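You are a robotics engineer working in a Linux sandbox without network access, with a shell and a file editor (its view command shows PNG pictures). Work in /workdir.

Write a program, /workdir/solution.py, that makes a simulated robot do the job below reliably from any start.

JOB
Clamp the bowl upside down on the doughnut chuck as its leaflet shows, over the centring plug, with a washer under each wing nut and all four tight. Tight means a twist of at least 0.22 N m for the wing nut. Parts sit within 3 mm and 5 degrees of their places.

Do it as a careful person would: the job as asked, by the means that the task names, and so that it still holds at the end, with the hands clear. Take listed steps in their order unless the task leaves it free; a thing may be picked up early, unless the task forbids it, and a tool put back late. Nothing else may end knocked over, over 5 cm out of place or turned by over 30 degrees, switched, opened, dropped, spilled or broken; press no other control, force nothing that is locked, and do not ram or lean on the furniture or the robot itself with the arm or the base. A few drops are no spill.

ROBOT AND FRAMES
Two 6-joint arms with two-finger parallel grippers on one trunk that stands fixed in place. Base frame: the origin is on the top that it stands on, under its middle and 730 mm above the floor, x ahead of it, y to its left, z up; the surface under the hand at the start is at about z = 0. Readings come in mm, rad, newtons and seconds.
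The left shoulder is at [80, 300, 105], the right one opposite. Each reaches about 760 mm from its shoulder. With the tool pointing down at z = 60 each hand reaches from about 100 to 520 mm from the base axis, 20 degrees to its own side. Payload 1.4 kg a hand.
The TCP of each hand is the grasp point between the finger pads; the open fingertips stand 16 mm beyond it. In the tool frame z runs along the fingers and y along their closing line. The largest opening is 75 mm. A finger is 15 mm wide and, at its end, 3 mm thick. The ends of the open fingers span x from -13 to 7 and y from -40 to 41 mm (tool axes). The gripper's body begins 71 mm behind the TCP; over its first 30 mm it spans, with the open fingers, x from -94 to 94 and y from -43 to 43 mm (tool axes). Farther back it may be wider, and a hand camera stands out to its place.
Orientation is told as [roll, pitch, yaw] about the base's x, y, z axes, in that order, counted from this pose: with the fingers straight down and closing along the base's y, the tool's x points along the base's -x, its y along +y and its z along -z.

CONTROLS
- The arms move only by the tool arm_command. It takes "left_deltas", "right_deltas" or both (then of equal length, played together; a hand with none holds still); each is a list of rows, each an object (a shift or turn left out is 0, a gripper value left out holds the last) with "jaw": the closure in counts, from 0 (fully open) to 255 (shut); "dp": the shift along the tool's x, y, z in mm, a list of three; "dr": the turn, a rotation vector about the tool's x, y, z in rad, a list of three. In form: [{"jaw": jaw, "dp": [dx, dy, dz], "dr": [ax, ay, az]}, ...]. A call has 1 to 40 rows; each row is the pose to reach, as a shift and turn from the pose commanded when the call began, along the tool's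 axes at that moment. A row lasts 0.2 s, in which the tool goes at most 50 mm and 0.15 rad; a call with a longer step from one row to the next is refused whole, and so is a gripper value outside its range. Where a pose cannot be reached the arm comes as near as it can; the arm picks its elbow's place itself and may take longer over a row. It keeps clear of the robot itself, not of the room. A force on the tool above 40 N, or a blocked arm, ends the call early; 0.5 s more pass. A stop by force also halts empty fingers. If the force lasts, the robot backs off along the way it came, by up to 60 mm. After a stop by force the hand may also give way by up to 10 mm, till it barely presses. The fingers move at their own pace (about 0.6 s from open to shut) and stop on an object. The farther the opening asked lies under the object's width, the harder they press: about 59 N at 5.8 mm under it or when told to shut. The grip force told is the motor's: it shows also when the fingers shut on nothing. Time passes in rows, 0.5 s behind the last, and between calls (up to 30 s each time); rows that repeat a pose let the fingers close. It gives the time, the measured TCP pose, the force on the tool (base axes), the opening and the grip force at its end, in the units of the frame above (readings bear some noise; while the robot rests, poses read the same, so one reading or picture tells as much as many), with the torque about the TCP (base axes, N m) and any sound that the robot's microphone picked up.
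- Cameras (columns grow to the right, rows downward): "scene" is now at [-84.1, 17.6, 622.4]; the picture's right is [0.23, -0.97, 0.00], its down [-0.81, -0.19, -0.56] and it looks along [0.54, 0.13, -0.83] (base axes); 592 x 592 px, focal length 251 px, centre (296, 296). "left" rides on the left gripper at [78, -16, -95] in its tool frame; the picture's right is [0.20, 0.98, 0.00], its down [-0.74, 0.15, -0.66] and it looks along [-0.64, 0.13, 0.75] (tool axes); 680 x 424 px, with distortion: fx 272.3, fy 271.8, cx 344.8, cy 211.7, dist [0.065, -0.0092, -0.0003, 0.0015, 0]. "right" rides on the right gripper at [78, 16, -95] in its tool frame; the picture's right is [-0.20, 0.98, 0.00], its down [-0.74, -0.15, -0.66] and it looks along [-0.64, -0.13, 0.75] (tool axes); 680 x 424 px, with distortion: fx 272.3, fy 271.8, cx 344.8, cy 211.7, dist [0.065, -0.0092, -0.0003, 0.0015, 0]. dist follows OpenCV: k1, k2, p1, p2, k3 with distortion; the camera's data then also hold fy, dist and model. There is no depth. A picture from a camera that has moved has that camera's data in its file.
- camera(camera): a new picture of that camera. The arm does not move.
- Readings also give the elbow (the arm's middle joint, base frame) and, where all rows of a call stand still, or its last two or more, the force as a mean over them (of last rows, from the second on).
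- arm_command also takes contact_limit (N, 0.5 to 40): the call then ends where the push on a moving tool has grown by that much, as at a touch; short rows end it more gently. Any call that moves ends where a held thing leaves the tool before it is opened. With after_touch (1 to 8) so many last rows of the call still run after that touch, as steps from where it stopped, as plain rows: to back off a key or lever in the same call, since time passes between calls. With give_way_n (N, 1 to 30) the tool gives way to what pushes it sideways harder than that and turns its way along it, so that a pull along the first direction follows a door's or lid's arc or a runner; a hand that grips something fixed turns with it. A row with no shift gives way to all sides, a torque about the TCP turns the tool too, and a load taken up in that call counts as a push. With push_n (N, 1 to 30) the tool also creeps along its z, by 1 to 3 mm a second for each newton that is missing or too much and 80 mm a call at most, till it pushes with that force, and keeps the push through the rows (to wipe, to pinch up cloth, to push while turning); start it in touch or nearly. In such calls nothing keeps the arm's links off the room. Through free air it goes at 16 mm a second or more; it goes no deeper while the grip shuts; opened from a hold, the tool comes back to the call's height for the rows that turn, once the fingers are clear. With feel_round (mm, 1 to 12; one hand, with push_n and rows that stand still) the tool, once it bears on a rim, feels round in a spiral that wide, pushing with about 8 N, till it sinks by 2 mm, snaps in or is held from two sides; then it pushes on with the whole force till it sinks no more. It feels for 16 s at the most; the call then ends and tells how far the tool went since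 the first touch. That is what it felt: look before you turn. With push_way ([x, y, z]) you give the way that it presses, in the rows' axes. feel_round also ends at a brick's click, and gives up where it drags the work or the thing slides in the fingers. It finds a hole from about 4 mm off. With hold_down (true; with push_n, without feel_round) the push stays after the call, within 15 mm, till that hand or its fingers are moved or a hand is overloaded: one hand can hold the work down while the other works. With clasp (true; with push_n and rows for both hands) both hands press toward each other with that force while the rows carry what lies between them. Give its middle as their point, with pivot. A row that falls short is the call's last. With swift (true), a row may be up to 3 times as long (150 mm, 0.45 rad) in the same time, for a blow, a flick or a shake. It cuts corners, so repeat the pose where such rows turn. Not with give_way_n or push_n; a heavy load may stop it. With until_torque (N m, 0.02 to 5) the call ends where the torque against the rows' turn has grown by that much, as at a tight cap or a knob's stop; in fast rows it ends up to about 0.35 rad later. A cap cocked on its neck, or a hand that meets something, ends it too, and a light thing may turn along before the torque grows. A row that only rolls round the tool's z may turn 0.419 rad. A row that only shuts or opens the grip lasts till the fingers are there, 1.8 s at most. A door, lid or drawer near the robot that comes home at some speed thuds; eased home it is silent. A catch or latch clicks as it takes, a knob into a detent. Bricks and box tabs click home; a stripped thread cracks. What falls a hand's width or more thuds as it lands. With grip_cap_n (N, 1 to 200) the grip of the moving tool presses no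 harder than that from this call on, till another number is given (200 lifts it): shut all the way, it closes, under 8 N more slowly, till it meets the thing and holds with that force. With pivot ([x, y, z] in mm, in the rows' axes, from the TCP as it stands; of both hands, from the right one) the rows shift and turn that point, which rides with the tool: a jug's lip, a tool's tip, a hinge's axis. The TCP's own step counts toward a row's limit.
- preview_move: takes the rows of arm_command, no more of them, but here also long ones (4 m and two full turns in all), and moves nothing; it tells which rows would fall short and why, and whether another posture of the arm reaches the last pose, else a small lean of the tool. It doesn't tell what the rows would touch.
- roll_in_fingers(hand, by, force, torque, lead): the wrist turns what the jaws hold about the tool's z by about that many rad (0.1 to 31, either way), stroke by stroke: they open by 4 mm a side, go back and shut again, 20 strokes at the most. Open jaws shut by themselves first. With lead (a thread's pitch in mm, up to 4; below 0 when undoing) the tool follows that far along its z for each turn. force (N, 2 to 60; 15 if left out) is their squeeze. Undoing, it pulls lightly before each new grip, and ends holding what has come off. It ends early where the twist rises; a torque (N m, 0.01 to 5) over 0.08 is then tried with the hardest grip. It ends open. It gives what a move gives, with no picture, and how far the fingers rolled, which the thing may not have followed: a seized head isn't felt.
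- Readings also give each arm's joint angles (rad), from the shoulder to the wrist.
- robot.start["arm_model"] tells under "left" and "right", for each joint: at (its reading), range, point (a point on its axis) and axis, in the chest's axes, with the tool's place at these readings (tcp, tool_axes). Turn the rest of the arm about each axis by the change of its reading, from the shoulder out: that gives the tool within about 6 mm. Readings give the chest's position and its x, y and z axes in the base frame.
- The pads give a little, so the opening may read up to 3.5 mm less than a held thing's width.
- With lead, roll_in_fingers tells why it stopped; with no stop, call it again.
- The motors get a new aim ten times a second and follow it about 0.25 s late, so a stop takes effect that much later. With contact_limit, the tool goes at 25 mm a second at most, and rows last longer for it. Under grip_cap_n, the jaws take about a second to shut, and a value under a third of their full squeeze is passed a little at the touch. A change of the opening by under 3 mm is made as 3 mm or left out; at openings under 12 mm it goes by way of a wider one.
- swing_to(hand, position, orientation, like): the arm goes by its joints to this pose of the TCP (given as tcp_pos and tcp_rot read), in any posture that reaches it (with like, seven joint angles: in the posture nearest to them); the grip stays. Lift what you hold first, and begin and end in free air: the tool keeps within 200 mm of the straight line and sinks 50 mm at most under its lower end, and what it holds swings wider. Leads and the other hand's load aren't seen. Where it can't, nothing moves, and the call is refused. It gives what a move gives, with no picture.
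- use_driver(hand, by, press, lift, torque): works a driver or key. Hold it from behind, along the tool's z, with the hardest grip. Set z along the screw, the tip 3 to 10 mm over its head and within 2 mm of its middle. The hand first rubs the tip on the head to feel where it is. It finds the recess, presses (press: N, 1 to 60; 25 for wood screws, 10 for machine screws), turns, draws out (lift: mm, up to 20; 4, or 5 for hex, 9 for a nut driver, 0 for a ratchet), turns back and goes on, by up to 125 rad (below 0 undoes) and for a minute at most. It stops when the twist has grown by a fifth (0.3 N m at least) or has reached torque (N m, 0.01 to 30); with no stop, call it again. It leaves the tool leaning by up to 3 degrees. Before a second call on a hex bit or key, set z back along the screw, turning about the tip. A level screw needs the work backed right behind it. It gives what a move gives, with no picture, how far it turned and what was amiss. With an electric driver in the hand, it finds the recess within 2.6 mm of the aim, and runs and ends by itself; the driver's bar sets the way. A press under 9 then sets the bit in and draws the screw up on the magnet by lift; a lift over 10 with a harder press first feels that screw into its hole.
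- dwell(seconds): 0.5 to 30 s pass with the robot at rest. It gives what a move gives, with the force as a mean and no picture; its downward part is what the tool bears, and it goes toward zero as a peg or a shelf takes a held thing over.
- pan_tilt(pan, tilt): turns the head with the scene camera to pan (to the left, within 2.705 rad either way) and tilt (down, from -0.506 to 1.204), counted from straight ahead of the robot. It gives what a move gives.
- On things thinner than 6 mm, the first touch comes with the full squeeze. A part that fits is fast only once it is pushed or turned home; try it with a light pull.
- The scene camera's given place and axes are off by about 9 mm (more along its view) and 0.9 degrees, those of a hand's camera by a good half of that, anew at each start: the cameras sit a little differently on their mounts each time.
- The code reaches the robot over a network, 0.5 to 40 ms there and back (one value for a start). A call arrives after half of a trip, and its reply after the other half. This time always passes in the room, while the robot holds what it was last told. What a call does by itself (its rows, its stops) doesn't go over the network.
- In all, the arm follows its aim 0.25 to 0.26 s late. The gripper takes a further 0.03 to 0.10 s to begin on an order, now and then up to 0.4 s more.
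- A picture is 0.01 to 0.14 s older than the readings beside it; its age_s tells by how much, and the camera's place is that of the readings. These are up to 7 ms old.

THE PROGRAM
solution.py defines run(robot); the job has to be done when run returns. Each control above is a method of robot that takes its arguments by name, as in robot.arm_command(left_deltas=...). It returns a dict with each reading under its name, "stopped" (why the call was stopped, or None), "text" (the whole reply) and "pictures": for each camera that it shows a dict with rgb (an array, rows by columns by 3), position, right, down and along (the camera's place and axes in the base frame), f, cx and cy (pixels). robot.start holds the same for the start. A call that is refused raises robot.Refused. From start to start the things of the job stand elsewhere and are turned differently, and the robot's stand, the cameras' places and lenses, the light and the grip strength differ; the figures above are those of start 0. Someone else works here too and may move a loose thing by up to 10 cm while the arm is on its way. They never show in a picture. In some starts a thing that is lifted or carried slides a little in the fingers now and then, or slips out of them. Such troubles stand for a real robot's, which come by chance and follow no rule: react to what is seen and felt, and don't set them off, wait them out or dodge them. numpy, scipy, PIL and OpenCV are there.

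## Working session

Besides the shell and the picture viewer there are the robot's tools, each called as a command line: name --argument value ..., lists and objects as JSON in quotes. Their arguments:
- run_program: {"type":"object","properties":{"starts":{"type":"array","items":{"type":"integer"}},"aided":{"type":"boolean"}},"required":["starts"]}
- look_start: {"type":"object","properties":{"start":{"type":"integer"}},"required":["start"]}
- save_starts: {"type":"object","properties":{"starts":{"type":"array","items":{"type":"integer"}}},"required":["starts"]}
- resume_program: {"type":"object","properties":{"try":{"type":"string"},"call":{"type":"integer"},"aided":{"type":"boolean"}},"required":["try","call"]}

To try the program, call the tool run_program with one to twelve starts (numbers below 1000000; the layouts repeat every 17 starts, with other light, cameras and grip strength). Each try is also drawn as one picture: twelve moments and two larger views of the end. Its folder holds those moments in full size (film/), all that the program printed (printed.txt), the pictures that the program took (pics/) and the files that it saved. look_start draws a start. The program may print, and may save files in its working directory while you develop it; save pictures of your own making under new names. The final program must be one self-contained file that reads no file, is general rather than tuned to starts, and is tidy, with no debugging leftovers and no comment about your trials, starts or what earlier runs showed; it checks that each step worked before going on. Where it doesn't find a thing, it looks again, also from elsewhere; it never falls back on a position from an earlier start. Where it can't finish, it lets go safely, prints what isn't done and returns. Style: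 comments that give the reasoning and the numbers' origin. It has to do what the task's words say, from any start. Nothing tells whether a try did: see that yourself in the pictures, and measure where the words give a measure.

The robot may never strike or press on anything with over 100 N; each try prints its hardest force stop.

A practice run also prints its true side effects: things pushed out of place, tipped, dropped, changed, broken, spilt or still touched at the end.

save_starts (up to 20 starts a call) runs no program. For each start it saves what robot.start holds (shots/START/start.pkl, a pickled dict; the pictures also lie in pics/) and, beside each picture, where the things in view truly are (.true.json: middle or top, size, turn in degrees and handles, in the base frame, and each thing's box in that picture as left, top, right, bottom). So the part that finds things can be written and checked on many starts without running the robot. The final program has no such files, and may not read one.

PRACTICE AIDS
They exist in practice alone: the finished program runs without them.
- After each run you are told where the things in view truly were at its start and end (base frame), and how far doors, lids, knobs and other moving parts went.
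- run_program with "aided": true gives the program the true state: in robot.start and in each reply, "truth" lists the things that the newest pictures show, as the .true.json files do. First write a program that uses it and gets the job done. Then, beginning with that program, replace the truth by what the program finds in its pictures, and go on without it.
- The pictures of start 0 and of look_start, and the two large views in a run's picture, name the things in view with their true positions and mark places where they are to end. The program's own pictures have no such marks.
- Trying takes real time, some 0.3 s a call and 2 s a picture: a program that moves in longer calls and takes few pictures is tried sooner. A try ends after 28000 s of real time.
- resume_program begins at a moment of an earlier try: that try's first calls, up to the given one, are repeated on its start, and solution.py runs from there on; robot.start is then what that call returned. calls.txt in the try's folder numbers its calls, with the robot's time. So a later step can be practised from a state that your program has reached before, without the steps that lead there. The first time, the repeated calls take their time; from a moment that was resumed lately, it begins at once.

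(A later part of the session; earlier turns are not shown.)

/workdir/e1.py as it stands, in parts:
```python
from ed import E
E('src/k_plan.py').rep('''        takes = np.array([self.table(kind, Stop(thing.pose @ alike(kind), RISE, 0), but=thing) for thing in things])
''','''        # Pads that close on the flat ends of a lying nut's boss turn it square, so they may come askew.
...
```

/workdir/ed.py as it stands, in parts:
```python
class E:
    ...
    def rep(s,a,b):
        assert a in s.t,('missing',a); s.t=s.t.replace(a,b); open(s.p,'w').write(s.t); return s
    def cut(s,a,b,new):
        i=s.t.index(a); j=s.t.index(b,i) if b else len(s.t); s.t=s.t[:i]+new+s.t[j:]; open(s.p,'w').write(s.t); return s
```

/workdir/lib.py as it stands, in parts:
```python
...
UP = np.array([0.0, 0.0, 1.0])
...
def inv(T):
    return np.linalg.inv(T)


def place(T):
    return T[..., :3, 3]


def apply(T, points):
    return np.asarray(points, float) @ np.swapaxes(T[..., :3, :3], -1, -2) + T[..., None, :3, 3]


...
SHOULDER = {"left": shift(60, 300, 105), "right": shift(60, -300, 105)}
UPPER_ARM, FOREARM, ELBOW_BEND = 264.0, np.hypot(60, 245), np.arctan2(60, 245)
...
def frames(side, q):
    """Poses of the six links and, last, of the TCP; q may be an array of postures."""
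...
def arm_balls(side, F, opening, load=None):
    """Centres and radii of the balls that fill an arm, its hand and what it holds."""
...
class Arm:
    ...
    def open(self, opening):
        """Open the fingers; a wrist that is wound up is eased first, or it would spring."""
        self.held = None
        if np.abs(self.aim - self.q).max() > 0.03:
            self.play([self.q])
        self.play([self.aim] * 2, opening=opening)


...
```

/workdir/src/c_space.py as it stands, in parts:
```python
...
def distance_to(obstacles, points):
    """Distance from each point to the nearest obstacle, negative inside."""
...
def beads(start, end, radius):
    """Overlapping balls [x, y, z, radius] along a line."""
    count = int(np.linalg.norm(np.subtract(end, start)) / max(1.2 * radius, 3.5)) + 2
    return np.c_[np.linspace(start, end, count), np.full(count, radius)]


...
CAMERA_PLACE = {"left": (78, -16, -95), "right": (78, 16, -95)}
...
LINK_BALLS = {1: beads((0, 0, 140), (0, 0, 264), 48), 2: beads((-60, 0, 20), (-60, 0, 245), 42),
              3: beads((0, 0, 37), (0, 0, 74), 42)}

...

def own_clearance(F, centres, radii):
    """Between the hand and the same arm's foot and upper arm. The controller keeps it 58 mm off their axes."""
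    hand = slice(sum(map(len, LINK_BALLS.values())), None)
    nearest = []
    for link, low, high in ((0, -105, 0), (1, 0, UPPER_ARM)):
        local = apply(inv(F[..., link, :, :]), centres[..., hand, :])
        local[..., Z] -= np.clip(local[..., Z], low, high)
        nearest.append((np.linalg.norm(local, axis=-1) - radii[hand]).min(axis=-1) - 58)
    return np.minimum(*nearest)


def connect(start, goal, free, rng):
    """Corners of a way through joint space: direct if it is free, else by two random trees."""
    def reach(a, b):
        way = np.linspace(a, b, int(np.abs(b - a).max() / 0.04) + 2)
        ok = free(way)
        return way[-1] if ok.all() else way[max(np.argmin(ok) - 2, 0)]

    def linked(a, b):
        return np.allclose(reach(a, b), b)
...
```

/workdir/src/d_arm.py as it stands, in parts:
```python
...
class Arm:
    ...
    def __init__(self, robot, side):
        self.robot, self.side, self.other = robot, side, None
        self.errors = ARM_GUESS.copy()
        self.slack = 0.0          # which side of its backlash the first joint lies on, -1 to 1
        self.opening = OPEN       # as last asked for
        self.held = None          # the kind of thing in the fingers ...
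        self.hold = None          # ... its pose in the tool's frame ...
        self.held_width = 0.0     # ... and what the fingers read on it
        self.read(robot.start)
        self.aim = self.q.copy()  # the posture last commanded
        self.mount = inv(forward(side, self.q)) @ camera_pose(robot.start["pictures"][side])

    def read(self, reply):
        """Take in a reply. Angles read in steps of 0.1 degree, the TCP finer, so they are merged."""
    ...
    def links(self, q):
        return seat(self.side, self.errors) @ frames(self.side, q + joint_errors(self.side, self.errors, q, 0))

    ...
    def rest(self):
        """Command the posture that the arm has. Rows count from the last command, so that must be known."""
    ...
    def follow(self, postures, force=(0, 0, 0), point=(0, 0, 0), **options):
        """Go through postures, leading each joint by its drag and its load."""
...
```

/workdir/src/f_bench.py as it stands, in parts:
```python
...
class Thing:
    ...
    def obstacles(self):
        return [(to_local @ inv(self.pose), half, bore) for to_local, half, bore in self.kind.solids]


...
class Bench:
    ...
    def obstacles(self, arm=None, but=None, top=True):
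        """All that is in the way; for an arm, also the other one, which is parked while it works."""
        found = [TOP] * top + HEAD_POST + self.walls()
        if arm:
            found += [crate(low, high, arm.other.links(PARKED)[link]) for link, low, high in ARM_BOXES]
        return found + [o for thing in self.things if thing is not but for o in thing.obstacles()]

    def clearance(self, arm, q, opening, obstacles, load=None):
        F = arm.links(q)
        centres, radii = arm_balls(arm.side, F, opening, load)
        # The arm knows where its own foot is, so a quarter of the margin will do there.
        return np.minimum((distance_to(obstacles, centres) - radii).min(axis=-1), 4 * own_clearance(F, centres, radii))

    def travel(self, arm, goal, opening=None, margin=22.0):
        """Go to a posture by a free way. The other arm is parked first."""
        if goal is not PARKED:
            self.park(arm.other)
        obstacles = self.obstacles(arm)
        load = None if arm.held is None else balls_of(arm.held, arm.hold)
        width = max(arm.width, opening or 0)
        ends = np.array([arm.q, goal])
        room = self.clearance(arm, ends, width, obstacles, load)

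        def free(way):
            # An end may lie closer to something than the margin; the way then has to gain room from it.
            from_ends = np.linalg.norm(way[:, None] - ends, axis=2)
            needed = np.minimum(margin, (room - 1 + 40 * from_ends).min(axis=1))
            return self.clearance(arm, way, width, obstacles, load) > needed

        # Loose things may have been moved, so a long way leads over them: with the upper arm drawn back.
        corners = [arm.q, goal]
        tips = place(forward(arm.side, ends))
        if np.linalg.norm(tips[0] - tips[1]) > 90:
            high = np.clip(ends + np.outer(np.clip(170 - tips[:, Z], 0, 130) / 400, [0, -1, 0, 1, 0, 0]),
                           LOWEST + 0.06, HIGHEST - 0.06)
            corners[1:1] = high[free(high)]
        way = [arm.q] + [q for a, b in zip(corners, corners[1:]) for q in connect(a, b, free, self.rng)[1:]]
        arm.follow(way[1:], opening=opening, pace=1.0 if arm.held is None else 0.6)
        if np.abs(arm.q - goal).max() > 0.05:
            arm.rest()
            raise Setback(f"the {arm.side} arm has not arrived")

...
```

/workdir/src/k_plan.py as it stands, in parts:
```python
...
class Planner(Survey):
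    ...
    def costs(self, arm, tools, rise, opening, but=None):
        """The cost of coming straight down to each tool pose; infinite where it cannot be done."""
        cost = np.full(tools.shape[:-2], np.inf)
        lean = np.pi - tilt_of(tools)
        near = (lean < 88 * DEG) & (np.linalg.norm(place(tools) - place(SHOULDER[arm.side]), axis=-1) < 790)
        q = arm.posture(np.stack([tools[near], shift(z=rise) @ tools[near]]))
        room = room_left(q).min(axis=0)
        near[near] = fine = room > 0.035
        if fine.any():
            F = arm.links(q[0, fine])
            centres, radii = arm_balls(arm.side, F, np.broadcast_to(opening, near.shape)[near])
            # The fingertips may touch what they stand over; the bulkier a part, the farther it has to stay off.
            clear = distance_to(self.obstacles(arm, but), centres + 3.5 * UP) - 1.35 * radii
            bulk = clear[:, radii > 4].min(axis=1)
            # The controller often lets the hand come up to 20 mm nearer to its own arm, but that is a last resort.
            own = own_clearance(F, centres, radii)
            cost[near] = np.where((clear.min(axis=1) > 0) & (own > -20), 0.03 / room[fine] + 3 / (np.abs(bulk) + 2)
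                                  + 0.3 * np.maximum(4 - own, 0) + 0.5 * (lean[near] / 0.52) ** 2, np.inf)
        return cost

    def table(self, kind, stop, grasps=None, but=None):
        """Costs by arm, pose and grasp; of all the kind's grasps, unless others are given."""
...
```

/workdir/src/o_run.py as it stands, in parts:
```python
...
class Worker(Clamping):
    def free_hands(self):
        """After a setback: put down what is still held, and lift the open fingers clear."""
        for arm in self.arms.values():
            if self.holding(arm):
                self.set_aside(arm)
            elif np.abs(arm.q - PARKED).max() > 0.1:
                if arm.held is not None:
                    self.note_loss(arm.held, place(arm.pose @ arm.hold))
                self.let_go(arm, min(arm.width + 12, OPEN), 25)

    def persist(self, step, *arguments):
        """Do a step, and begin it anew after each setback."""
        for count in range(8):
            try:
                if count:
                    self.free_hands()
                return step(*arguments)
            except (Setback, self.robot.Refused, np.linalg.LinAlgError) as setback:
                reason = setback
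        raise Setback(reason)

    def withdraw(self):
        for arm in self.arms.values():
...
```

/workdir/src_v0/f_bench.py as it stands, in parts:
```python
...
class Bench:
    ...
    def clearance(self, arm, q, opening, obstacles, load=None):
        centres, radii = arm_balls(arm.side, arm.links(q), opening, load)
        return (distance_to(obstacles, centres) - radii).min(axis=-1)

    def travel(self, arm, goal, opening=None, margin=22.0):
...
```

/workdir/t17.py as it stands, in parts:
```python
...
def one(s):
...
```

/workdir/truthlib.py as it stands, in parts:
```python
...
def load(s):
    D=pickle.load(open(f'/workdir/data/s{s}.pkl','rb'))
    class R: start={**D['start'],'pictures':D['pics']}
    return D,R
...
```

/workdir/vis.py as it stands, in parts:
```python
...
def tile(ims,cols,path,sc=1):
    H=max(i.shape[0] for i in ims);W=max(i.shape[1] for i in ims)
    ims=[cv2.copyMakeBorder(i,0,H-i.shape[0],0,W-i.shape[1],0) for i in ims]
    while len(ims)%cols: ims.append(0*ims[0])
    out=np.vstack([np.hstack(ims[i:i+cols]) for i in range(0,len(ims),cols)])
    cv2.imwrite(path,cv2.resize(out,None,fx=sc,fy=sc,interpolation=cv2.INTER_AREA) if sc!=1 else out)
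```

View /workdir/view/c.png

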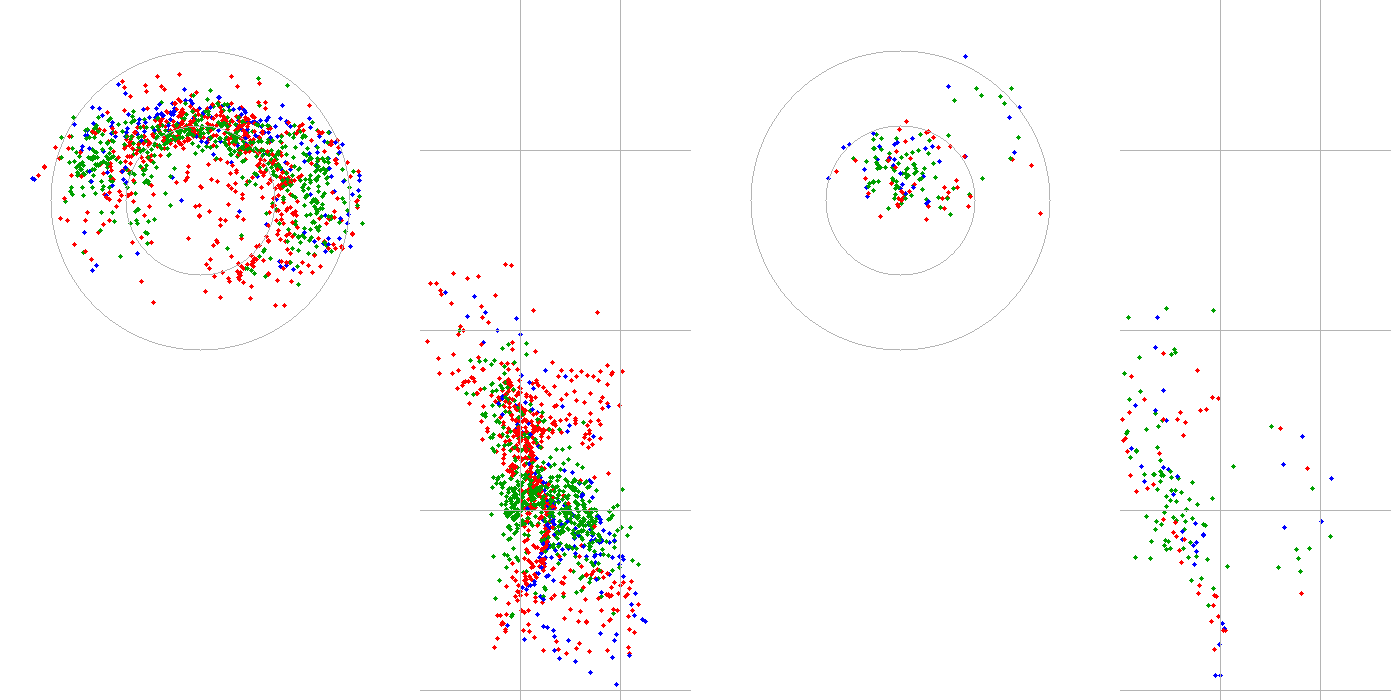

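```bash
cd /workdir; cat > t33.py <<'EOF'
from lib import *
import pickle,sys
from scipy.optimize import least_squares
np.set_printoptions(precision=1,suppress=True,linewidth=170)
B,G=pickle.load(open('data/self3.pkl','rb'))
L=B+G; nb=len(B); short=np.array([b[3] for b in B])
F=np.array([frames(s,q) for s,o,q,*_ in L]); o=np.array([l[1] for l in L],float); m=np.array([1. if l[0]=='right' else -1 for l in L])
S=np.array([SHOULDER[l[0]] for l in L])
def segdist(a,b,c,d):
    u,v,w=b-a,d-c,a-c; A=(u*u).sum(-1)+1e-6;Bq=(u*v).sum(-1);C=(v*v).sum(-1)+1e-6;D=(u*w).sum(-1);E=(v*w).sum(-1)
    s=np.clip((Bq*E-C*D)/(A*C-Bq*Bq+1e-6),0,1); t=np.clip((Bq*s+E)/C,0,1); s=np.clip((Bq*t-D)/A,0,1)
    return np.linalg.norm(w+s[...,None]*u-t[...,None]*v,axis=-1)
def pt(T,p): return (T[:,:3,:3]@np.broadcast_to(p,(len(T),3))[...,None])[...,0]+T[:,:3,3]
I=np.tile(np.eye(4),(len(L),1,1)); one=np.ones(len(L))
names=['fx0','fz0','fx1','fz1','fr','fy','bx','by','bz','br','mx','mz0','mz1','mr','cx','cy','cz','cr','kx','kz','kr',
       'px','py','pz','pr','vz0','vz1','vr','sy','sr','ur','ux','mastx','mastr','fr2']
p0=np.array([-2,12,-30,-50,8,5,-44,46,-70,25,-44,-100,-140,33,84,16,-102,22,0,-110,13, 0,70,-85,30,-80,0,50,20,40,45,0,0,45,12.])
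def model(p):
    P=dict(zip(names,p)); T=F[:,6]; V=lambda x,y,z:np.c_[x*one,y*one,z*one]
    H=[(pt(T,V(P['fx0'],s*(o/2+P['fy']),P['fz0'])),pt(T,V(P['fx1'],s*(o/2+P['fr2']),P['fz1'])),P['fr']) for s in (1,-1)]
    H+=[(pt(T,V(P['bx'],-P['by'],P['bz'])),pt(T,V(P['bx'],P['by'],P['bz'])),P['br']),(pt(T,V(P['mx'],0,P['mz0'])),pt(T,V(P['mx'],0,P['mz1'])),P['mr'])]
    c=pt(T,V(P['cx'],m*P['cy'],P['cz'])); H+=[(c,c,P['cr']),(c,pt(T,V(P['kx'],0,P['kz'])),P['kr'])]
    R=[(pt(S,V(P['px'],-P['py'],P['pz'])),pt(S,V(P['px'],P['py'],P['pz'])),P['pr']),(pt(S,V(0,0,P['vz0'])),pt(S,V(0,0,P['vz1'])),P['vr']),
       (pt(F[:,1],V(0,-P['sy'],0)),pt(F[:,1],V(0,P['sy'],0)),P['sr']),(pt(F[:,1],V(P['ux'],0,0)),pt(F[:,1],V(P['ux'],0,264)),P['ur']),(V(P['mastx'],0,0),V(P['mastx'],0,700),P['mastr'])]
    return np.array([[segdist(a,b,c,d)-r-s for c,d,s in R] for a,b,r in H])
def res(p,tau):
    D=model(p).reshape(-1,len(L)); d0=D.min(0); d=d0-tau*np.log(np.exp(-(D-d0)/tau).sum(0))
    return np.r_[d[:nb]+short*.8,np.minimum(d[nb:]+3,0),(p-p0)*.03]
if __name__=='__main__':
    p=p0
    for tau,fs in ((3,8),(1,4),(.3,2)):
        p=least_squares(res,p,args=(tau,),loss='cauchy',f_scale=fs,max_nfev=30).x; r=res(p,.1)[:nb]
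        print(np.percentile(r,[0,1,5,25,50,75,95,99,100]))
    print({k:round(v,1) for k,v in zip(names,p)})
    D=model(p); k=D.reshape(-1,len(L)).argmin(0)[:nb]
    for kk in np.unique(k): print(divmod(kk,5),(k==kk).sum(),np.percentile(r[k==kk],[5,50,95]))
    big=r>25; print(big.sum()); pickle.dump((p,r),open('data/cap.pkl','wb'))
    print(np.c_[place(F[:nb,6]-S[:nb])[big],np.array([b[2] for b in B])[big],r[big]][:25])
EOF
export OMP_NUM_THREADS=1; time python3 t33.py
```

```text
[-35.3 -16.8  -8.   -1.6   0.9   3.4  10.4  22.9  34.7]
[-35.5 -19.3  -9.6  -1.9   0.3   2.6   9.6  23.   33.2]
[-37.8 -19.8 -10.3  -1.9   0.2   2.4  10.3  24.5  35. ]
{'fx0': np.float64(-2.8), 'fz0': np.float64(6.2), 'fx1': np.float64(-4.2), 'fz1': np.float64(-66.1), 'fr': np.float64(15.4), 'fy': np.float64(-5.6), 'bx': np.float64(-74.8), 'by': np.float64(46.3), 'bz': np.float64(-73.1), 'br': np.float64(18.6), 'mx': np.float64(-41.2), 'mz0': np.float64(-216.7), 'mz1': np.float64(-146.8), 'mr': np.float64(32.2), 'cx': np.float64(83.6), 'cy': np.float64(18.1), 'cz': np.float64(-111.2), 'cr': np.float64(19.1), 'kx': np.float64(33.2), 'kz': np.float64(-114.6), 'kr': np.float64(4.4), 'px': np.float64(1.2), 'py': np.float64(69.9), 'pz': np.float64(-61.2), 'pr': np.float64(39.9), 'vz0': np.float64(-80.0), 'vz1': np.float64(0.0), 'vr': np.float64(39.0), 'sy': np.float64(0.0), 'sr': np.float64(45.6), 'ur': np.float64(47.2), 'ux': np.float64(-4.3), 'mastx': np.float64(-0.5), 'mastr': np.float64(25.5), 'fr2': np.float64(16.9)}
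(np.int64(0), np.int64(0)) 214 [-3.6  0.2  4.9]
(np.int64(0), np.int64(2)) 118 [-3.3 -0.5  7.9]
(np.int64(0), np.int64(3)) 6 [-3.9 -1.5  2.7]
(np.int64(0), np.int64(4)) 21 [ 2.6 14.8 26.9]
(np.int64(1), np.int64(0)) 226 [-3.9  0.1  4.7]
(np.int64(1), np.int64(2)) 127 [-3.2  0.2  8.4]
(np.int64(1), np.int64(3)) 3 [1.3 2.2 2.7]
(np.int64(1), np.int64(4)) 20 [ 0.8 10.3 27.8]
(np.int64(2), np.int64(0)) 88 [-13.5   1.   13.2]
(np.int64(2), np.int64(2)) 83 [-20.6  -1.8   9.1]
(np.int64(2), np.int64(3)) 8 [-9.1 -3.6  3.7]
(np.int64(2), np.int64(4)) 57 [-17.8   1.1  22.5]
(np.int64(3), np.int64(2)) 5 [-2.1 -0.   0.9]
(np.int64(3), np.int64(4)) 11 [-33.1   1.   27.5]
(np.int64(4), np.int64(0)) 109 [-16.2  -1.5   3.1]
(np.int64(4), np.int64(2)) 99 [-2.2  0.7  3.2]
(np.int64(4), np.int64(3)) 192 [-8.7  0.3  4.3]
(np.int64(4), np.int64(4)) 34 [-19.9   5.9  24.8]
(np.int64(5), np.int64(0)) 2 [-3.3 -1.9 -0.5]
(np.int64(5), np.int64(2)) 6 [-2.3  0.2  2. ]
(np.int64(5), np.int64(3)) 3 [-0.8  0.   0.6]
(np.int64(5), np.int64(4)) 1 [3.6 3.6 3.6]
10
[[  12.2  321.7  -61.4    1.3    0.3    1.9    1.    -0.3    1.6   26.9]
 [  -1.  -265.6  -66.1   -1.1   -0.1    2.5    0.7    0.6   -2.    26.9]
 [  -5.7 -349.9  -85.1   -1.3    0.3    2.     0.8    0.4   -1.7   25.2]
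 [ -59.  -190.    33.1   -2.    -0.2    2.     1.4    0.1    1.1   35. ]
 [ -38.3 -369.9  -68.4   -1.4    0.7    1.5    1.2    0.5   -1.1   25.7]
 [ -13.   348.2  -58.2    1.3    0.5    1.7    1.2   -0.5    1.2   27.8]
 [ -56.8  167.4  -62.     2.    -0.1    2.3    1.2    0.3    1.8   33.2]
 [  87.5  191.6  -67.4    1.7   -0.     2.4    0.9    0.4   -1.2   31.1]
 [  20.6 -266.7  -71.8   -1.2    0.4    1.8    1.2    0.3   -0.6   28. ]
 [ 112.  -223.8  -79.6   -1.5   -0.1    2.4    0.8   -0.8   -1.4   26.3]]
real	0m32.630s
user	0m31.588s
sys	0m0.975s
```

```bash
cd /workdir; cat > t34.py <<'EOF'
from t33 import *
pc,rc=pickle.load(open('data/cap.pkl','rb'))
D=model(pc); k=D.reshape(-1,len(L)).argmin(0)
mast=(np.linalg.norm(place(F[:,6])[:,:2],axis=1)<np.linalg.norm(place(F[:,6]-S)[:,:2],axis=1))
keep=~mast; isb=np.arange(len(L))<nb; sh=np.r_[short,np.zeros(len(L)-nb)]
Fk,ok,mk,Sk,isb,sh=F[keep],o[keep],m[keep],S[keep],isb[keep],sh[keep]
def balls(p,nf,nbody):
    f=p[:4*nf].reshape(-1,4); b=p[4*nf:4*(nf+nbody)].reshape(-1,4); c=p[4*(nf+nbody):4*(nf+nbody)+4]
    n=len(ok); out=[]
    for s in (1,-1):
        x=np.tile(f*[1,s,1,1],(n,1,1)); x[...,1]+=s*ok[:,None]/2; out.append(x); out.append(np.tile(b*[1,s,1,1],(n,1,1)))
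    x=np.tile(c,(n,1,1)); x[...,1]*=mk[:,None]; out.append(x); return np.concatenate(out,1)
def dist(p,nf,nbody):
    b=balls(p,nf,nbody); c=apply(Fk[:,6],b[...,:3]); px,py,pz,pr,ur,sr=p[-6:]
    l=c-place(Sk)[:,None]-[px,0,pz]; l[...,1]-=np.clip(l[...,1],-py,py); d1=np.linalg.norm(l,axis=-1)-pr
    l=apply(U,c); d3=np.linalg.norm(l,axis=-1)-sr; l[...,2]-=np.clip(l[...,2],0,264); d2=np.linalg.norm(l,axis=-1)-ur
    return np.concatenate([d1-b[...,3],d2-b[...,3]],1)
U=inv(Fk[:,1])
def fit(f,b):
    nf,nbody=len(f),len(b); p0=np.r_[np.ravel(f),np.ravel(b),84,18,-111,19,1,70,-61,40,47,46].astype(float)
    def res(p,tau):
        D=dist(p,nf,nbody); d0=D.min(1); d=d0-tau*np.log(np.exp(-(D-d0[:,None])/tau).sum(1))
        return np.r_[d[isb]+sh[isb]*.8,np.minimum(d[~isb]+3,0),(p-p0)*.05]
    p=p0
    for tau,fs in ((2,8),(.3,3)): p=least_squares(res,p,args=(tau,),loss='soft_l1',f_scale=fs,max_nfev=25).x
    r=res(p,.1)[:isb.sum()]; print(np.percentile(r,[0,1,5,25,50,75,95,99,100]),r.std()); print(p[:-6].reshape(-1,4),p[-6:]); return p
fit([(-3,-5,6,15),(-3,2,-18,15),(-4,9,-42,15),(-4,17,-66,15),(-60,10,-50,15)],[(-75,40,-73,19),(-44,0,-160,32)])
fit([(-3,-5,6,15),(-3,2,-18,15),(-4,9,-42,15),(-4,17,-66,15),(-60,10,-50,15),(-30,5,-25,12)],[(-75,40,-73,19),(-75,10,-73,19),(-44,0,-160,32),(-44,0,-110,32),(30,0,-105,10)])
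EOF
export OMP_NUM_THREADS=1; time python3 t34.py
```

```text
[-15.1  -9.4  -5.2  -1.7   0.1   1.9   4.5   8.3  11.2] 3.1691434618931544
[[   0.6    1.     3.8    8. ]
 [ -29.    -7.9  -34.1   25.6]
 [   1.     8.8  -36.    10.7]
 [  -6.2   14.4  -65.8   16.2]
 [ -65.    -9.1  -70.    38.6]
 [-108.2   32.   -47.7    0.6]
 [ -46.1   -0.  -131.2   32. ]
 [  80.7   17.7 -113.5   17. ]] [  1.7  71.  -63.1  42.3  48.   46. ]
[-14.4  -9.1  -4.9  -1.6   0.1   1.8   4.1   5.7   8.3] 2.8590095278358727
[[   1.4    1.2    6.3    8. ]
 [   0.2    6.   -30.2   12.7]
 [   1.6   20.6  -53.1    7. ]
 [  -7.2   12.1  -66.8   18.2]
 [ -71.5    2.5  -66.6   28.5]
 [ -31.2   -8.1  -37.6   28.5]
 [ -84.1   22.3  -64.6   16.7]
 [ -43.    11.3  -89.2   31.2]
 [ -44.4   -0.  -144.2   31.7]
 [  -7.4   29.9  -74.6   14.6]
 [  62.2   -0.1 -122.1    4.6]
 [  81.9   18.3 -113.7   17.3]] [  1.5  71.  -63.4  41.1  46.8  46. ]
real	0m24.556s
user	0m19.725s
sys	0m4.810s
```

```bash
cd /workdir; cat > t35.py <<'EOF'
from t33 import *
mast=(np.linalg.norm(place(F[:,6])[:,:2],axis=1)<np.linalg.norm(place(F[:,6]-S)[:,:2],axis=1))
keep=~mast; isb=np.arange(len(L))<nb; sh=np.r_[short,np.zeros(len(L)-nb)]
nl=sum(map(len,LINK_BALLS.values()))
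C=np.array([arm_balls(l[0],f,l[1])[0][nl:] for l,f in zip(L,F)])[keep]; R=arm_balls('left',F[0],10)[1][nl:]
Fk,Sk,isb,sh=F[keep],S[keep],isb[keep],sh[keep]; Lu=apply(inv(Fk[:,1]),C); Lu[...,2]-=np.clip(Lu[...,2],0,264); du=np.linalg.norm(Lu,axis=-1)-R
def res(p):
    px,py,pz,pr,ur,cam=p; l=C-place(Sk)[:,None]-[px,0,pz]; l[...,1]-=np.clip(l[...,1],-py,py); d=np.minimum(np.linalg.norm(l,axis=-1)-R-pr,du-ur); d[:,-1]+=cam
    d=d.min(1); return np.r_[d[isb]+sh[isb]*.8,np.minimum(d[~isb]+3,0)]
p=least_squares(res,[1,70,-61,40,47,0],loss='soft_l1',f_scale=3).x; r=res(p)[:isb.sum()]; print(p,np.percentile(r,[0,1,5,25,50,75,95,99,100]),r.std())
EOF
export OMP_NUM_THREADS=1; time python3 t35.py
```

```text
[  1.5  71.1 -68.4  44.8  43.4   2.4] [-24.2 -18.  -12.   -3.4   0.4   3.7   8.   11.   16.3] 6.043261823948801
real	0m1.459s
user	0m1.387s
sys	0m0.059s
```

```bash
cd /workdir; cat > e2.py <<'EOF'
from ed import E
E('src/c_space.py').cut('def own_clearance(F, centres, radii):','def connect(','''# The controller keeps a coarse hand off the same arm's base plate and upper arm. These balls ride with a
# finger; they and the measures below were fitted to where preview_move falls short, and hold within 5 mm.
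GUARDS = np.array([(1, 1, 4, 8), (-29, -8, -34, 26), (1, 9, -36, 11), (-6, 14, -66, 16), (-65, -9, -70, 39)], float)


def own_clearance(side, q, opening):
    F = frames(side, q)
    balls = np.vstack([GUARDS, GUARDS * [1, -1, 1, 1], (-46, 0, -131, 32), (81, 1.1 * CAMERA_PLACE[side][Y], -113, 17)])
    apart = np.multiply.outer(opening, np.repeat([0.5, -0.5, 0], [len(GUARDS), len(GUARDS), 2]))
    centres = apply(F[..., 6, :, :], balls[:, :3]) + apart[..., None] * F[..., 6, None, :3, Y]
    plate, upper = centres - place(SHOULDER[side]) - (2, 0, -63), apply(inv(F[..., 1, :, :]), centres)
    plate[..., Y] -= np.clip(plate[..., Y], -71, 71)
    upper[..., Z] -= np.clip(upper[..., Z], 0, UPPER_ARM)
    room = np.minimum(np.linalg.norm(plate, axis=-1) - 42, np.linalg.norm(upper, axis=-1) - 48) - balls[:, 3]
    # With the wrist over the first joint's axis, the controller could swing that joint either way.
    return np.minimum(room.min(axis=-1), (inv(F[..., 0, :, :]) @ F[..., 4, :, :])[..., X, 3] - 35)


''').rep('''              3: beads((0, 0, 37), (0, 0, 74), 42)}''','''              3: np.vstack([beads((0, 0, 37), (0, 0, 74), 42), beads((-60, 0, 30), (-75, 0, 74), 36), [(-40, 0, 74, 36)]])}''')
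E('src/f_bench.py').rep('''        F = arm.links(q)
        centres, radii = arm_balls(arm.side, F, opening, load)
        # The arm knows where its own foot is, so a quarter of the margin will do there.
        return np.minimum((distance_to(obstacles, centres) - radii).min(axis=-1), 4 * own_clearance(F, centres, radii))''','''        centres, radii = arm_balls(arm.side, arm.links(q), opening, load)
        # The arm knows where its own foot is, so a third of the margin will do there.
        return np.minimum((distance_to(obstacles, centres) - radii).min(axis=-1), 3 * own_clearance(arm.side, q, opening))''').rep('''        if np.abs(arm.q - goal).max() > 0.05:
            arm.rest()''','''        if np.abs(arm.q - goal).max() > 0.03:
            arm.follow([goal])  # after a fast swing the joints are still under way
        if np.abs(arm.q - goal).max() > 0.05:
            arm.rest()''')
E('src/k_plan.py').cut('''            F = arm.links(q[0, fine])''','''        return cost

    def table''','''            q, opening = q[0, fine], np.broadcast_to(opening, near.shape)[near]
            centres, radii = arm_balls(arm.side, arm.links(q), opening)
            # The fingertips may touch what they stand over; the bulkier a part, the farther it has to stay off.
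            clear = distance_to(self.obstacles(arm, but), centres + 3.5 * UP) - 1.35 * radii
            bulk = clear[:, radii > 4].min(axis=1)
            own = own_clearance(arm.side, q, opening)
            # What went wrong in one posture is tried again in another, if there is one.
            unlucky = sum(3 * np.exp(-np.sum((q - past) ** 2, axis=1) / 0.4 ** 2) for past in arm.unlucky)
            cost[near] = np.where((clear.min(axis=1) > 0) & (own > 0), 0.03 / room[fine] + 3 / (np.abs(bulk) + 2) + unlucky
                                  + 0.5 * np.maximum(10 - own, 0) + 0.5 * (lean[near] / 0.52) ** 2, np.inf)
''')
E('src/d_arm.py').rep('''        self.read(robot.start)
''','''        self.unlucky = []         # postures in which the present step has met a setback
        self.read(robot.start)
''')
E('src/o_run.py').rep('''        for count in range(8):
            try:''','''        for arm in self.arms.values():
            arm.unlucky = []
        for count in range(8):
            try:''').rep('''                reason = setback
''','''                reason = setback
                for arm in self.arms.values():
                    arm.unlucky.append(arm.q)
''')
EOF
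python3 e2.py; cat ed.py; python3 build.py; grep -n "own" why.py t17.py; cat t17.py
```

```text
class E:
    def __init__(s,p): s.p='/workdir/'+p; s.t=open(s.p).read()
    def rep(s,a,b):
        assert a in s.t,('missing',a); s.t=s.t.replace(a,b); open(s.p,'w').write(s.t); return s
    def cut(s,a,b,new):
        i=s.t.index(a); j=s.t.index(b,i) if b else len(s.t); s.t=s.t[:i]+new+s.t[j:]; open(s.p,'w').write(s.t); return s
why.py:10:    d={k:(distance_to(o,c+3.5*UP)-1.35*r).min() for k,o in groups.items() if o}; d['o']=own_clearance(F,c,r)+20
# offline planner test on all layouts
from harness import *
from multiprocessing import Pool
def world(s):
    D,R=load(s); L=Planner(R); o=pickle.load(open(f'data/cal{s}.pkl','rb'))
    for k in o['errors']: L.calibration.errors[k][:]=o['errors'][k]
    K={k.name:k for k in NAMED.values()}
    for n,p,t in o['things']: L.enter(K[n],p,np.ones(6)).sights=[1]
    return L
def runs(c):  # feasible strides from each start
    ok=np.isfinite(c); return np.cumprod([np.roll(ok,-k,axis=1) for k in range(13)],axis=0).sum(0)-1
def one(s):
    L=world(s); C=L.all_of(CHUCK)[0].pose; out=[]; t0=time.time()
    jobs=[(PLUG,(0,0,0),48,68),(BOWL,(0,0,0),48,68),(RING,(0,0,0),86,34)]+[(WASHER,S,97,23) for S in STUDS]+[(NUT,S,104.5,18) for S in STUDS]
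    for kind,S,z,rise in jobs:
        at=C@shift(S[0],S[1],z); c=L.table(kind,Stop(at@(ROUND if kind is NUT else alike(kind)),rise,0)); txt=''
        if kind is NUT:
            c[:,:,len(LEANS):]=np.inf; r=runs(c); c=np.where(r>=3,c+(12-r)*.5,np.inf); txt=f'[{r.max()*15}]'
        try:
            for _ in range(5):
                leg=L.plan([t for t in L.all_of(kind) if not t.done],c.min(1)); L.things.remove(leg.thing)
                T=leg.thing.pose@leg.take@leg.grasp; a=list(L.arms.values()).index(leg.arm)
                if leg.put is None:
                    txt+=f'{leg.arm.side[0].upper()}{180-tilt_of(T)/DEG:.0f}>{180-tilt_of(at@leg.grasp)/DEG:.0f}'; break
                P=leg.put; txt+=f'{leg.arm.side[0]}{180-tilt_of(T)/DEG:.0f}>{180-tilt_of(P@leg.grasp)/DEG:.0f}'+(f't{tilt_of(P)/DEG:.0f}' if kind is NUT else '')+','
                if kind is NUT and tilt_of(P)<.6: P=shift(*place(P)[:2])@rot(Z,heading(P[:3,0]))
                L.enter(kind,P,np.ones(6))
        except Setback: txt+='FAIL'; [L.things.remove(t) for t in [t for t in L.all_of(kind) if not t.done][:1]]
        L.enter(kind,C@shift(S[0],S[1],{RING:80,WASHER:92}.get(kind,z)),np.ones(6)).done=True; out.append(txt)
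    print(s%17,f'{time.time()-t0:.0f}s',*out[:3],'|',*out[3:7],'|',*out[7:],flush=True)
if __name__=='__main__': Pool(2).map(one,[int(a) for a in sys.argv[1:]] or range(17,34),1)
```

```bash
cd /workdir; export OMP_NUM_THREADS=1 OPENBLAS_NUM_THREADS=1; sed -i "s/d\['o'\]=own_clearance(F,c,r)+20/d['o']=own_clearance(arm.side,q,op)/" why.py; cat why.py; timeout 560 python3 t17.py
```

```text
from t17 import *
def why(L,arm,tool,rise,opening,but=None):
    q=arm.posture(np.stack([tool,shift(z=rise)@tool])); room=room_left(q)
    if np.isnan(q).any(): return '.'
    if room.min()<=.035: k=room.argmin(); return str(np.minimum(q[k]-LOWEST,HIGHEST-q[k]).argmin())
    F=arm.links(q[0]); c,r=arm_balls(arm.side,F,opening)
    groups={'T':[TOP],'H':HEAD_POST,'W':L.walls(),'A':[crate(low, high, arm.other.links(PARKED)[link]) for link, low, high in ARM_BOXES]}
    for t in L.things:
        if t is not but: groups.setdefault({'ring rest':'s','peg board':'d'}.get(t.kind.name,t.kind.name[0] if t.kind is not NUT else 'n'),[]).extend(t.obstacles())
    d={k:(distance_to(o,c+3.5*UP)-1.35*r).min() for k,o in groups.items() if o}; d['o']=own_clearance(arm.side,q,op)
    k=min(d,key=d.get); return '#' if d[k]>0 else k
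def assembled(s):
    L=world(s); C=L.all_of(CHUCK)[0].pose
    L.things=[t for t in L.things if t.kind not in (PLUG,BOWL,RING,WASHER)]
    for k,z in ((PLUG,48),(BOWL,48),(RING,80)): L.enter(k,C@shift(z=z),np.ones(6))
    return L,C
if __name__=='__main__':
    L,C=assembled(int(sys.argv[1]))
    for S in STUDS:
        P=shift(*apply(C,[S])[0,:2],100); print(place(P))
        if len(sys.argv)>2 and STUDS.index(S) not in eval(sys.argv[2]): continue
        for i,lean in enumerate(LEANS):
            print(f'{lean:5.1f}',*[''.join(why(L,a,P@rot(Z,y*DEG-np.pi/2)@FROM_ABOVE[i],32,46) for y in np.arange(-180,180,7.5)) for a in L.arms.values()])
1 21s R2>3 R10>10 R35>40 | R5>5 R17>18 R33>33 R40>40 | [180]l45>35t16,R2>2 [180]r45>35t16,R2>2 [180]l6>5t96,l45>35t16,R2>2 [180]r3>3t96,l45>35t16,R2>2
2 21s R2>2 R10>10 L20>25 | R5>5 R12>13 R32>32 L25>25 | [180]L34>63 [180]l37>35t24,R2>3 [180]l5>5t96,r45>35t16,R2>3 [180]l14>12t96,l45>35t16,R2>3
0 48s FAIL FAIL L40>48 | L32>33 L47>48 FAIL FAIL | [120]R17>77 [120]r7>5t96,R19>77 [30]FAIL [30]FAIL
3 14s R10>10 R10>10 L19>25 | R17>18 L12>12 R32>33 R40>40 | [150]L33>32 [180]L34>62 [180]l37>35t24,R2>2 [150]l5>13t96,l34>46t16,R10>10
4 17s R10>10 R10>10 R10>10 | R10>10 R3>3 R2>3 R5>5 | [180]l45>35t16,R2>2 [180]r45>35t16,R2>2 [180]l24>46t24,R2>2 [150]r25>26t96,r45>35t16,R10>10
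5 25s R10>10 R10>10 R2>2 | R5>5 R10>10 R5>5 R20>20 | [180]l37>35t24,R2>2 [15]FAIL [180]l45>35t16,R2>2 [180]l9>12t96,l45>35t16,R2>2
6 20s R10>10 R10>10 L19>25 | L13>13 R32>32 R47>47 L25>25 | [180]L25>70 [180]l38>35t24,R2>3 [165]l6>5t96,l34>46t16,R10>10 [150]l6>13t96,L34>63
7 17s R10>10 R10>10 L19>25 | R25>25 L17>18 L32>33 R47>48 | [150]L34>62 [180]L25>70 [180]l38>35t24,R2>2 [180]l11>11t96,l34>46t16,R2>2
8 31s R10>10 R18>18 L24>25 | L20>20 L12>12 L32>33 R40>40 | [150]L26>70 [180]L33>63 [180]l3>3t96,R34>63 [150]FAIL
9 21s R10>10 R10>10 L16>25 | R10>10 L12>13 R20>20 R32>32 | [150]L31>62 [180]L26>70 [180]l21>21t96,R34>62 [180]r3>3t96,r45>35t16,R2>2
10 21s R10>10 R10>10 L19>25 | L25>25 L12>12 R20>20 R40>40 | [150]L32>62 [180]l44>35t16,R2>2 [180]l3>3t96,R34>62 [180]l3>3t96,l34>46t16,R2>2
11 21s R2>2 R10>10 R48>55 | R2>2 R2>2 R5>5 R5>5 | [180]l44>35t16,R2>3 [180]l45>35t16,R2>3 [180]r5>5t96,r45>35t16,R2>3 [180]r6>5t96,r45>35t16,R2>3
13 14s R18>17 R63>62 R10>10 | R12>13 R5>5 R13>13 R20>20 | [135]R18>77 [180]r45>35t16,R2>2 [135]l45>35t16,R25>25 [105]l38>35t24,R33>32
12 21s R10>10 R10>10 L25>25 | L32>33 L18>18 L32>33 R40>40 | [150]L26>70 [180]r44>35t16,R2>2 [180]l5>5t96,R34>62 [165]l8>21t96,l34>46t16,R10>10
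14 17s R3>3 R10>10 R2>3 | R5>5 R3>3 R10>10 R17>18 | [180]l37>35t24,R2>2 [180]l37>35t24,R2>2 [180]l25>46t24,R2>2 [180]r5>5t96,l45>35t16,R2>2
16 20s R3>3 R10>10 R5>5 | R3>3 R2>3 R10>10 R3>3 | [180]l37>35t24,R2>2 [180]r37>35t24,R2>2 [180]l5>3t96,r45>35t16,R2>2 [180]r19>19t96,r45>35t16,R2>2
15 41s r32>33,L48>48 FAIL L42>47 | FAIL L32>33 R47>48 FAIL | [30]FAIL [120]L25>70 [120]R10>85 [30]FAIL
```

```bash
cd /workdir; awk '$1>=150 && $1<=330' runs/038_start28/log.txt | grep -v settle | cut -c1-170 | head -90
```

```text
150 look right leafl 0.60 bowl 0.86 | miss
152 look right bowl 0.73 | miss
157 shut 47.6 43.1 [ 364.49 -602.73   62.56] lean 11
160 look right chuck 0.50 leafl 0.51 | miss
160 in hand [ 0.74  0.31 -0.28] [-0.    0.44  0.01] vs truth [0.18 0.68 0.21]
162 lower to 51.0 stays 0.5 [ 0.27 -0.12 -1.29  0.01]
163 lower to 45.0 stays 3.4 [ 0.49 -0.22 -3.36  0.01]
166 look right chuck 0.76 leafl 0.59 bowl 0.81 | miss
166 close look bowl [ 305.87 -385.77   47.89]
168 look right chuck 0.84 leafl 0.55 bowl 0.84 | miss
168 seated bowl [-0.69 -0.89 48.15] tilt 0.1 (array([-0.21, -0.72, -0.2 ]), 0)
168 MARK next 5 after fitting the bowl robot 444s cpu 3s
168 plan right ring [411.61 242.2   30.68] lean 48 w 49.8 -> None
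170 look right ring 0.63 | miss
181 shut 50.4 55.5 [413.26 242.28  32.96] lean 48
185 look right chuck 0.43 leafl 0.59 bowl 0.69 | miss
185 in hand [-0.19  0.21  0.62] [-0.35  0.14  0.09] vs truth [ 0.19 -1.38 -0.48]
193 lower to 98.5 stays 4.4 [ 0.01 -1.7  -2.83  0.02]
195 look right leafl 0.58 bowl 0.69 | miss
195 in hand [0.41 0.1  0.1 ] [0.03 0.45 0.2 ] vs truth [-0.27 -2.48 -1.13]
199 lower to 98.5 stays 3.9 [ 0.08 -1.08 -1.93 -0.03]
201 look right leafl 0.59 bowl 0.68 | miss
201 in hand [-0.2  0.3 -0.1] [0.19 0.27 0.05] vs truth [ 0.52 -1.35 -0.37]
208 lower to 98.5 stays 4.2 [ 0.22 -1.78 -2.55 -0.02]
210 look right leafl 0.58 bowl 0.65 | miss
210 in hand [-0.04  0.11  0.02] [ 0.12 -0.11  0.06] vs truth [ 0.63 -1.86 -0.72]
219 lower to 98.5 stays 5.2 [ 0.07 -1.46 -2.68 -0.06]
221 look right leafl 0.57 bowl 0.74 | miss
221 in hand [ 0.12 -0.13 -0.64] [ 0.31  0.78 -0.02] vs truth [-0.31 -1.63  0.25]
230 lower to 98.5 stays 5.7 [ 0.38 -3.96 -5.28  0.45]
232 look right leafl 0.60 bowl 0.75 | miss
232 in hand [0.43 0.2  0.1 ] [0.1 0.5 0.2] vs truth [ 0.36 -2.24 -0.24]
237 lower to 98.5 stays 5.6 [ 0.13 -3.04 -4.55  0.25]
239 look right leafl 0.58 bowl 0.70 | miss
239 in hand [ 0.76 -0.02 -0.3 ] [-0.06  1.18  0.28] vs truth [-0.38 -1.73 -0.6 ]
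252 lower to 98.5 stays 3.8 [ 0.21 -2.06 -2.86  0.07]
254 look right leafl 0.56 bowl 0.69 | miss
254 in hand [-0.06 -0.13 -0.07] [-0.01 -0.15 -0.05] vs truth [-0.24 -1.56 -0.17]
258 lower to 98.5 stays 5.5 [ 0.32 -2.65 -3.7   0.2 ]
260 look right leafl 0.57 bowl 0.70 | miss
260 in hand [-3.01 -0.47  4.43] [-2.72  0.37 -1.93] vs truth [ 0.56 -6.95  0.27]
274 lower to 98.5 stays 6.1 [ 0.02 -2.68 -3.8   0.22]
276 look right leafl 0.55 bowl 0.69 | miss
276 in hand [ 0.49 -0.16 -0.13] [0.08 0.63 0.23] vs truth [ 0.19 -7.4  -0.77]
279 lower to 98.5 stays 5.8 [ 0.35 -2.11 -3.2   0.21]
281 look right leafl 0.57 bowl 0.68 | miss
281 in hand [ 0.58 -0.35 -1.86] [1.09 0.03 0.41] vs truth [-0.59 -5.4   1.29]
286 lower to 98.5 stays 6.1 [ 0.18 -2.98 -4.14  0.16]
288 look right leafl 0.58 bowl 0.68 | miss
288 in hand [ 3.72  0.42 -4.8 ] [2.55 0.34 1.88] vs truth [-1.59  0.86  0.11]
293 lower to 98.5 stays 4.4 [ 0.58 -1.65 -2.18  0.05]
295 look right leafl 0.59 bowl 0.66 | miss
295 in hand [-3.03 -0.42  4.43] [-2.47 -0.14 -1.72] vs truth [ 0.6  -4.84 -0.2 ]
302 lower to 98.5 stays 5.9 [ 0.29 -2.33 -3.51  0.22]
304 look right leafl 0.58 bowl 0.67 | miss
304 in hand [ 3.18  0.64 -3.97] [2.07 0.36 1.37] vs truth [-1.3  -0.15 -1.03]
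315 lower to 98.5 stays 5.0 [ 0.29 -4.23 -5.12  0.32]
316 SETBACK the ring does not go on
318 look right | miss
318 in hand [1.83 0.1  1.16] [-0.48  0.41  0.73] vs truth [ 0.26 -0.74 -1.19]
324 look right ring 0.69 | miss
324 plan right ring [ 481.31 -191.96   20.83] lean 2 w 49.8 -> None
326 look right peg b 0.60 ring 0.73 wing  0.47 | miss
```

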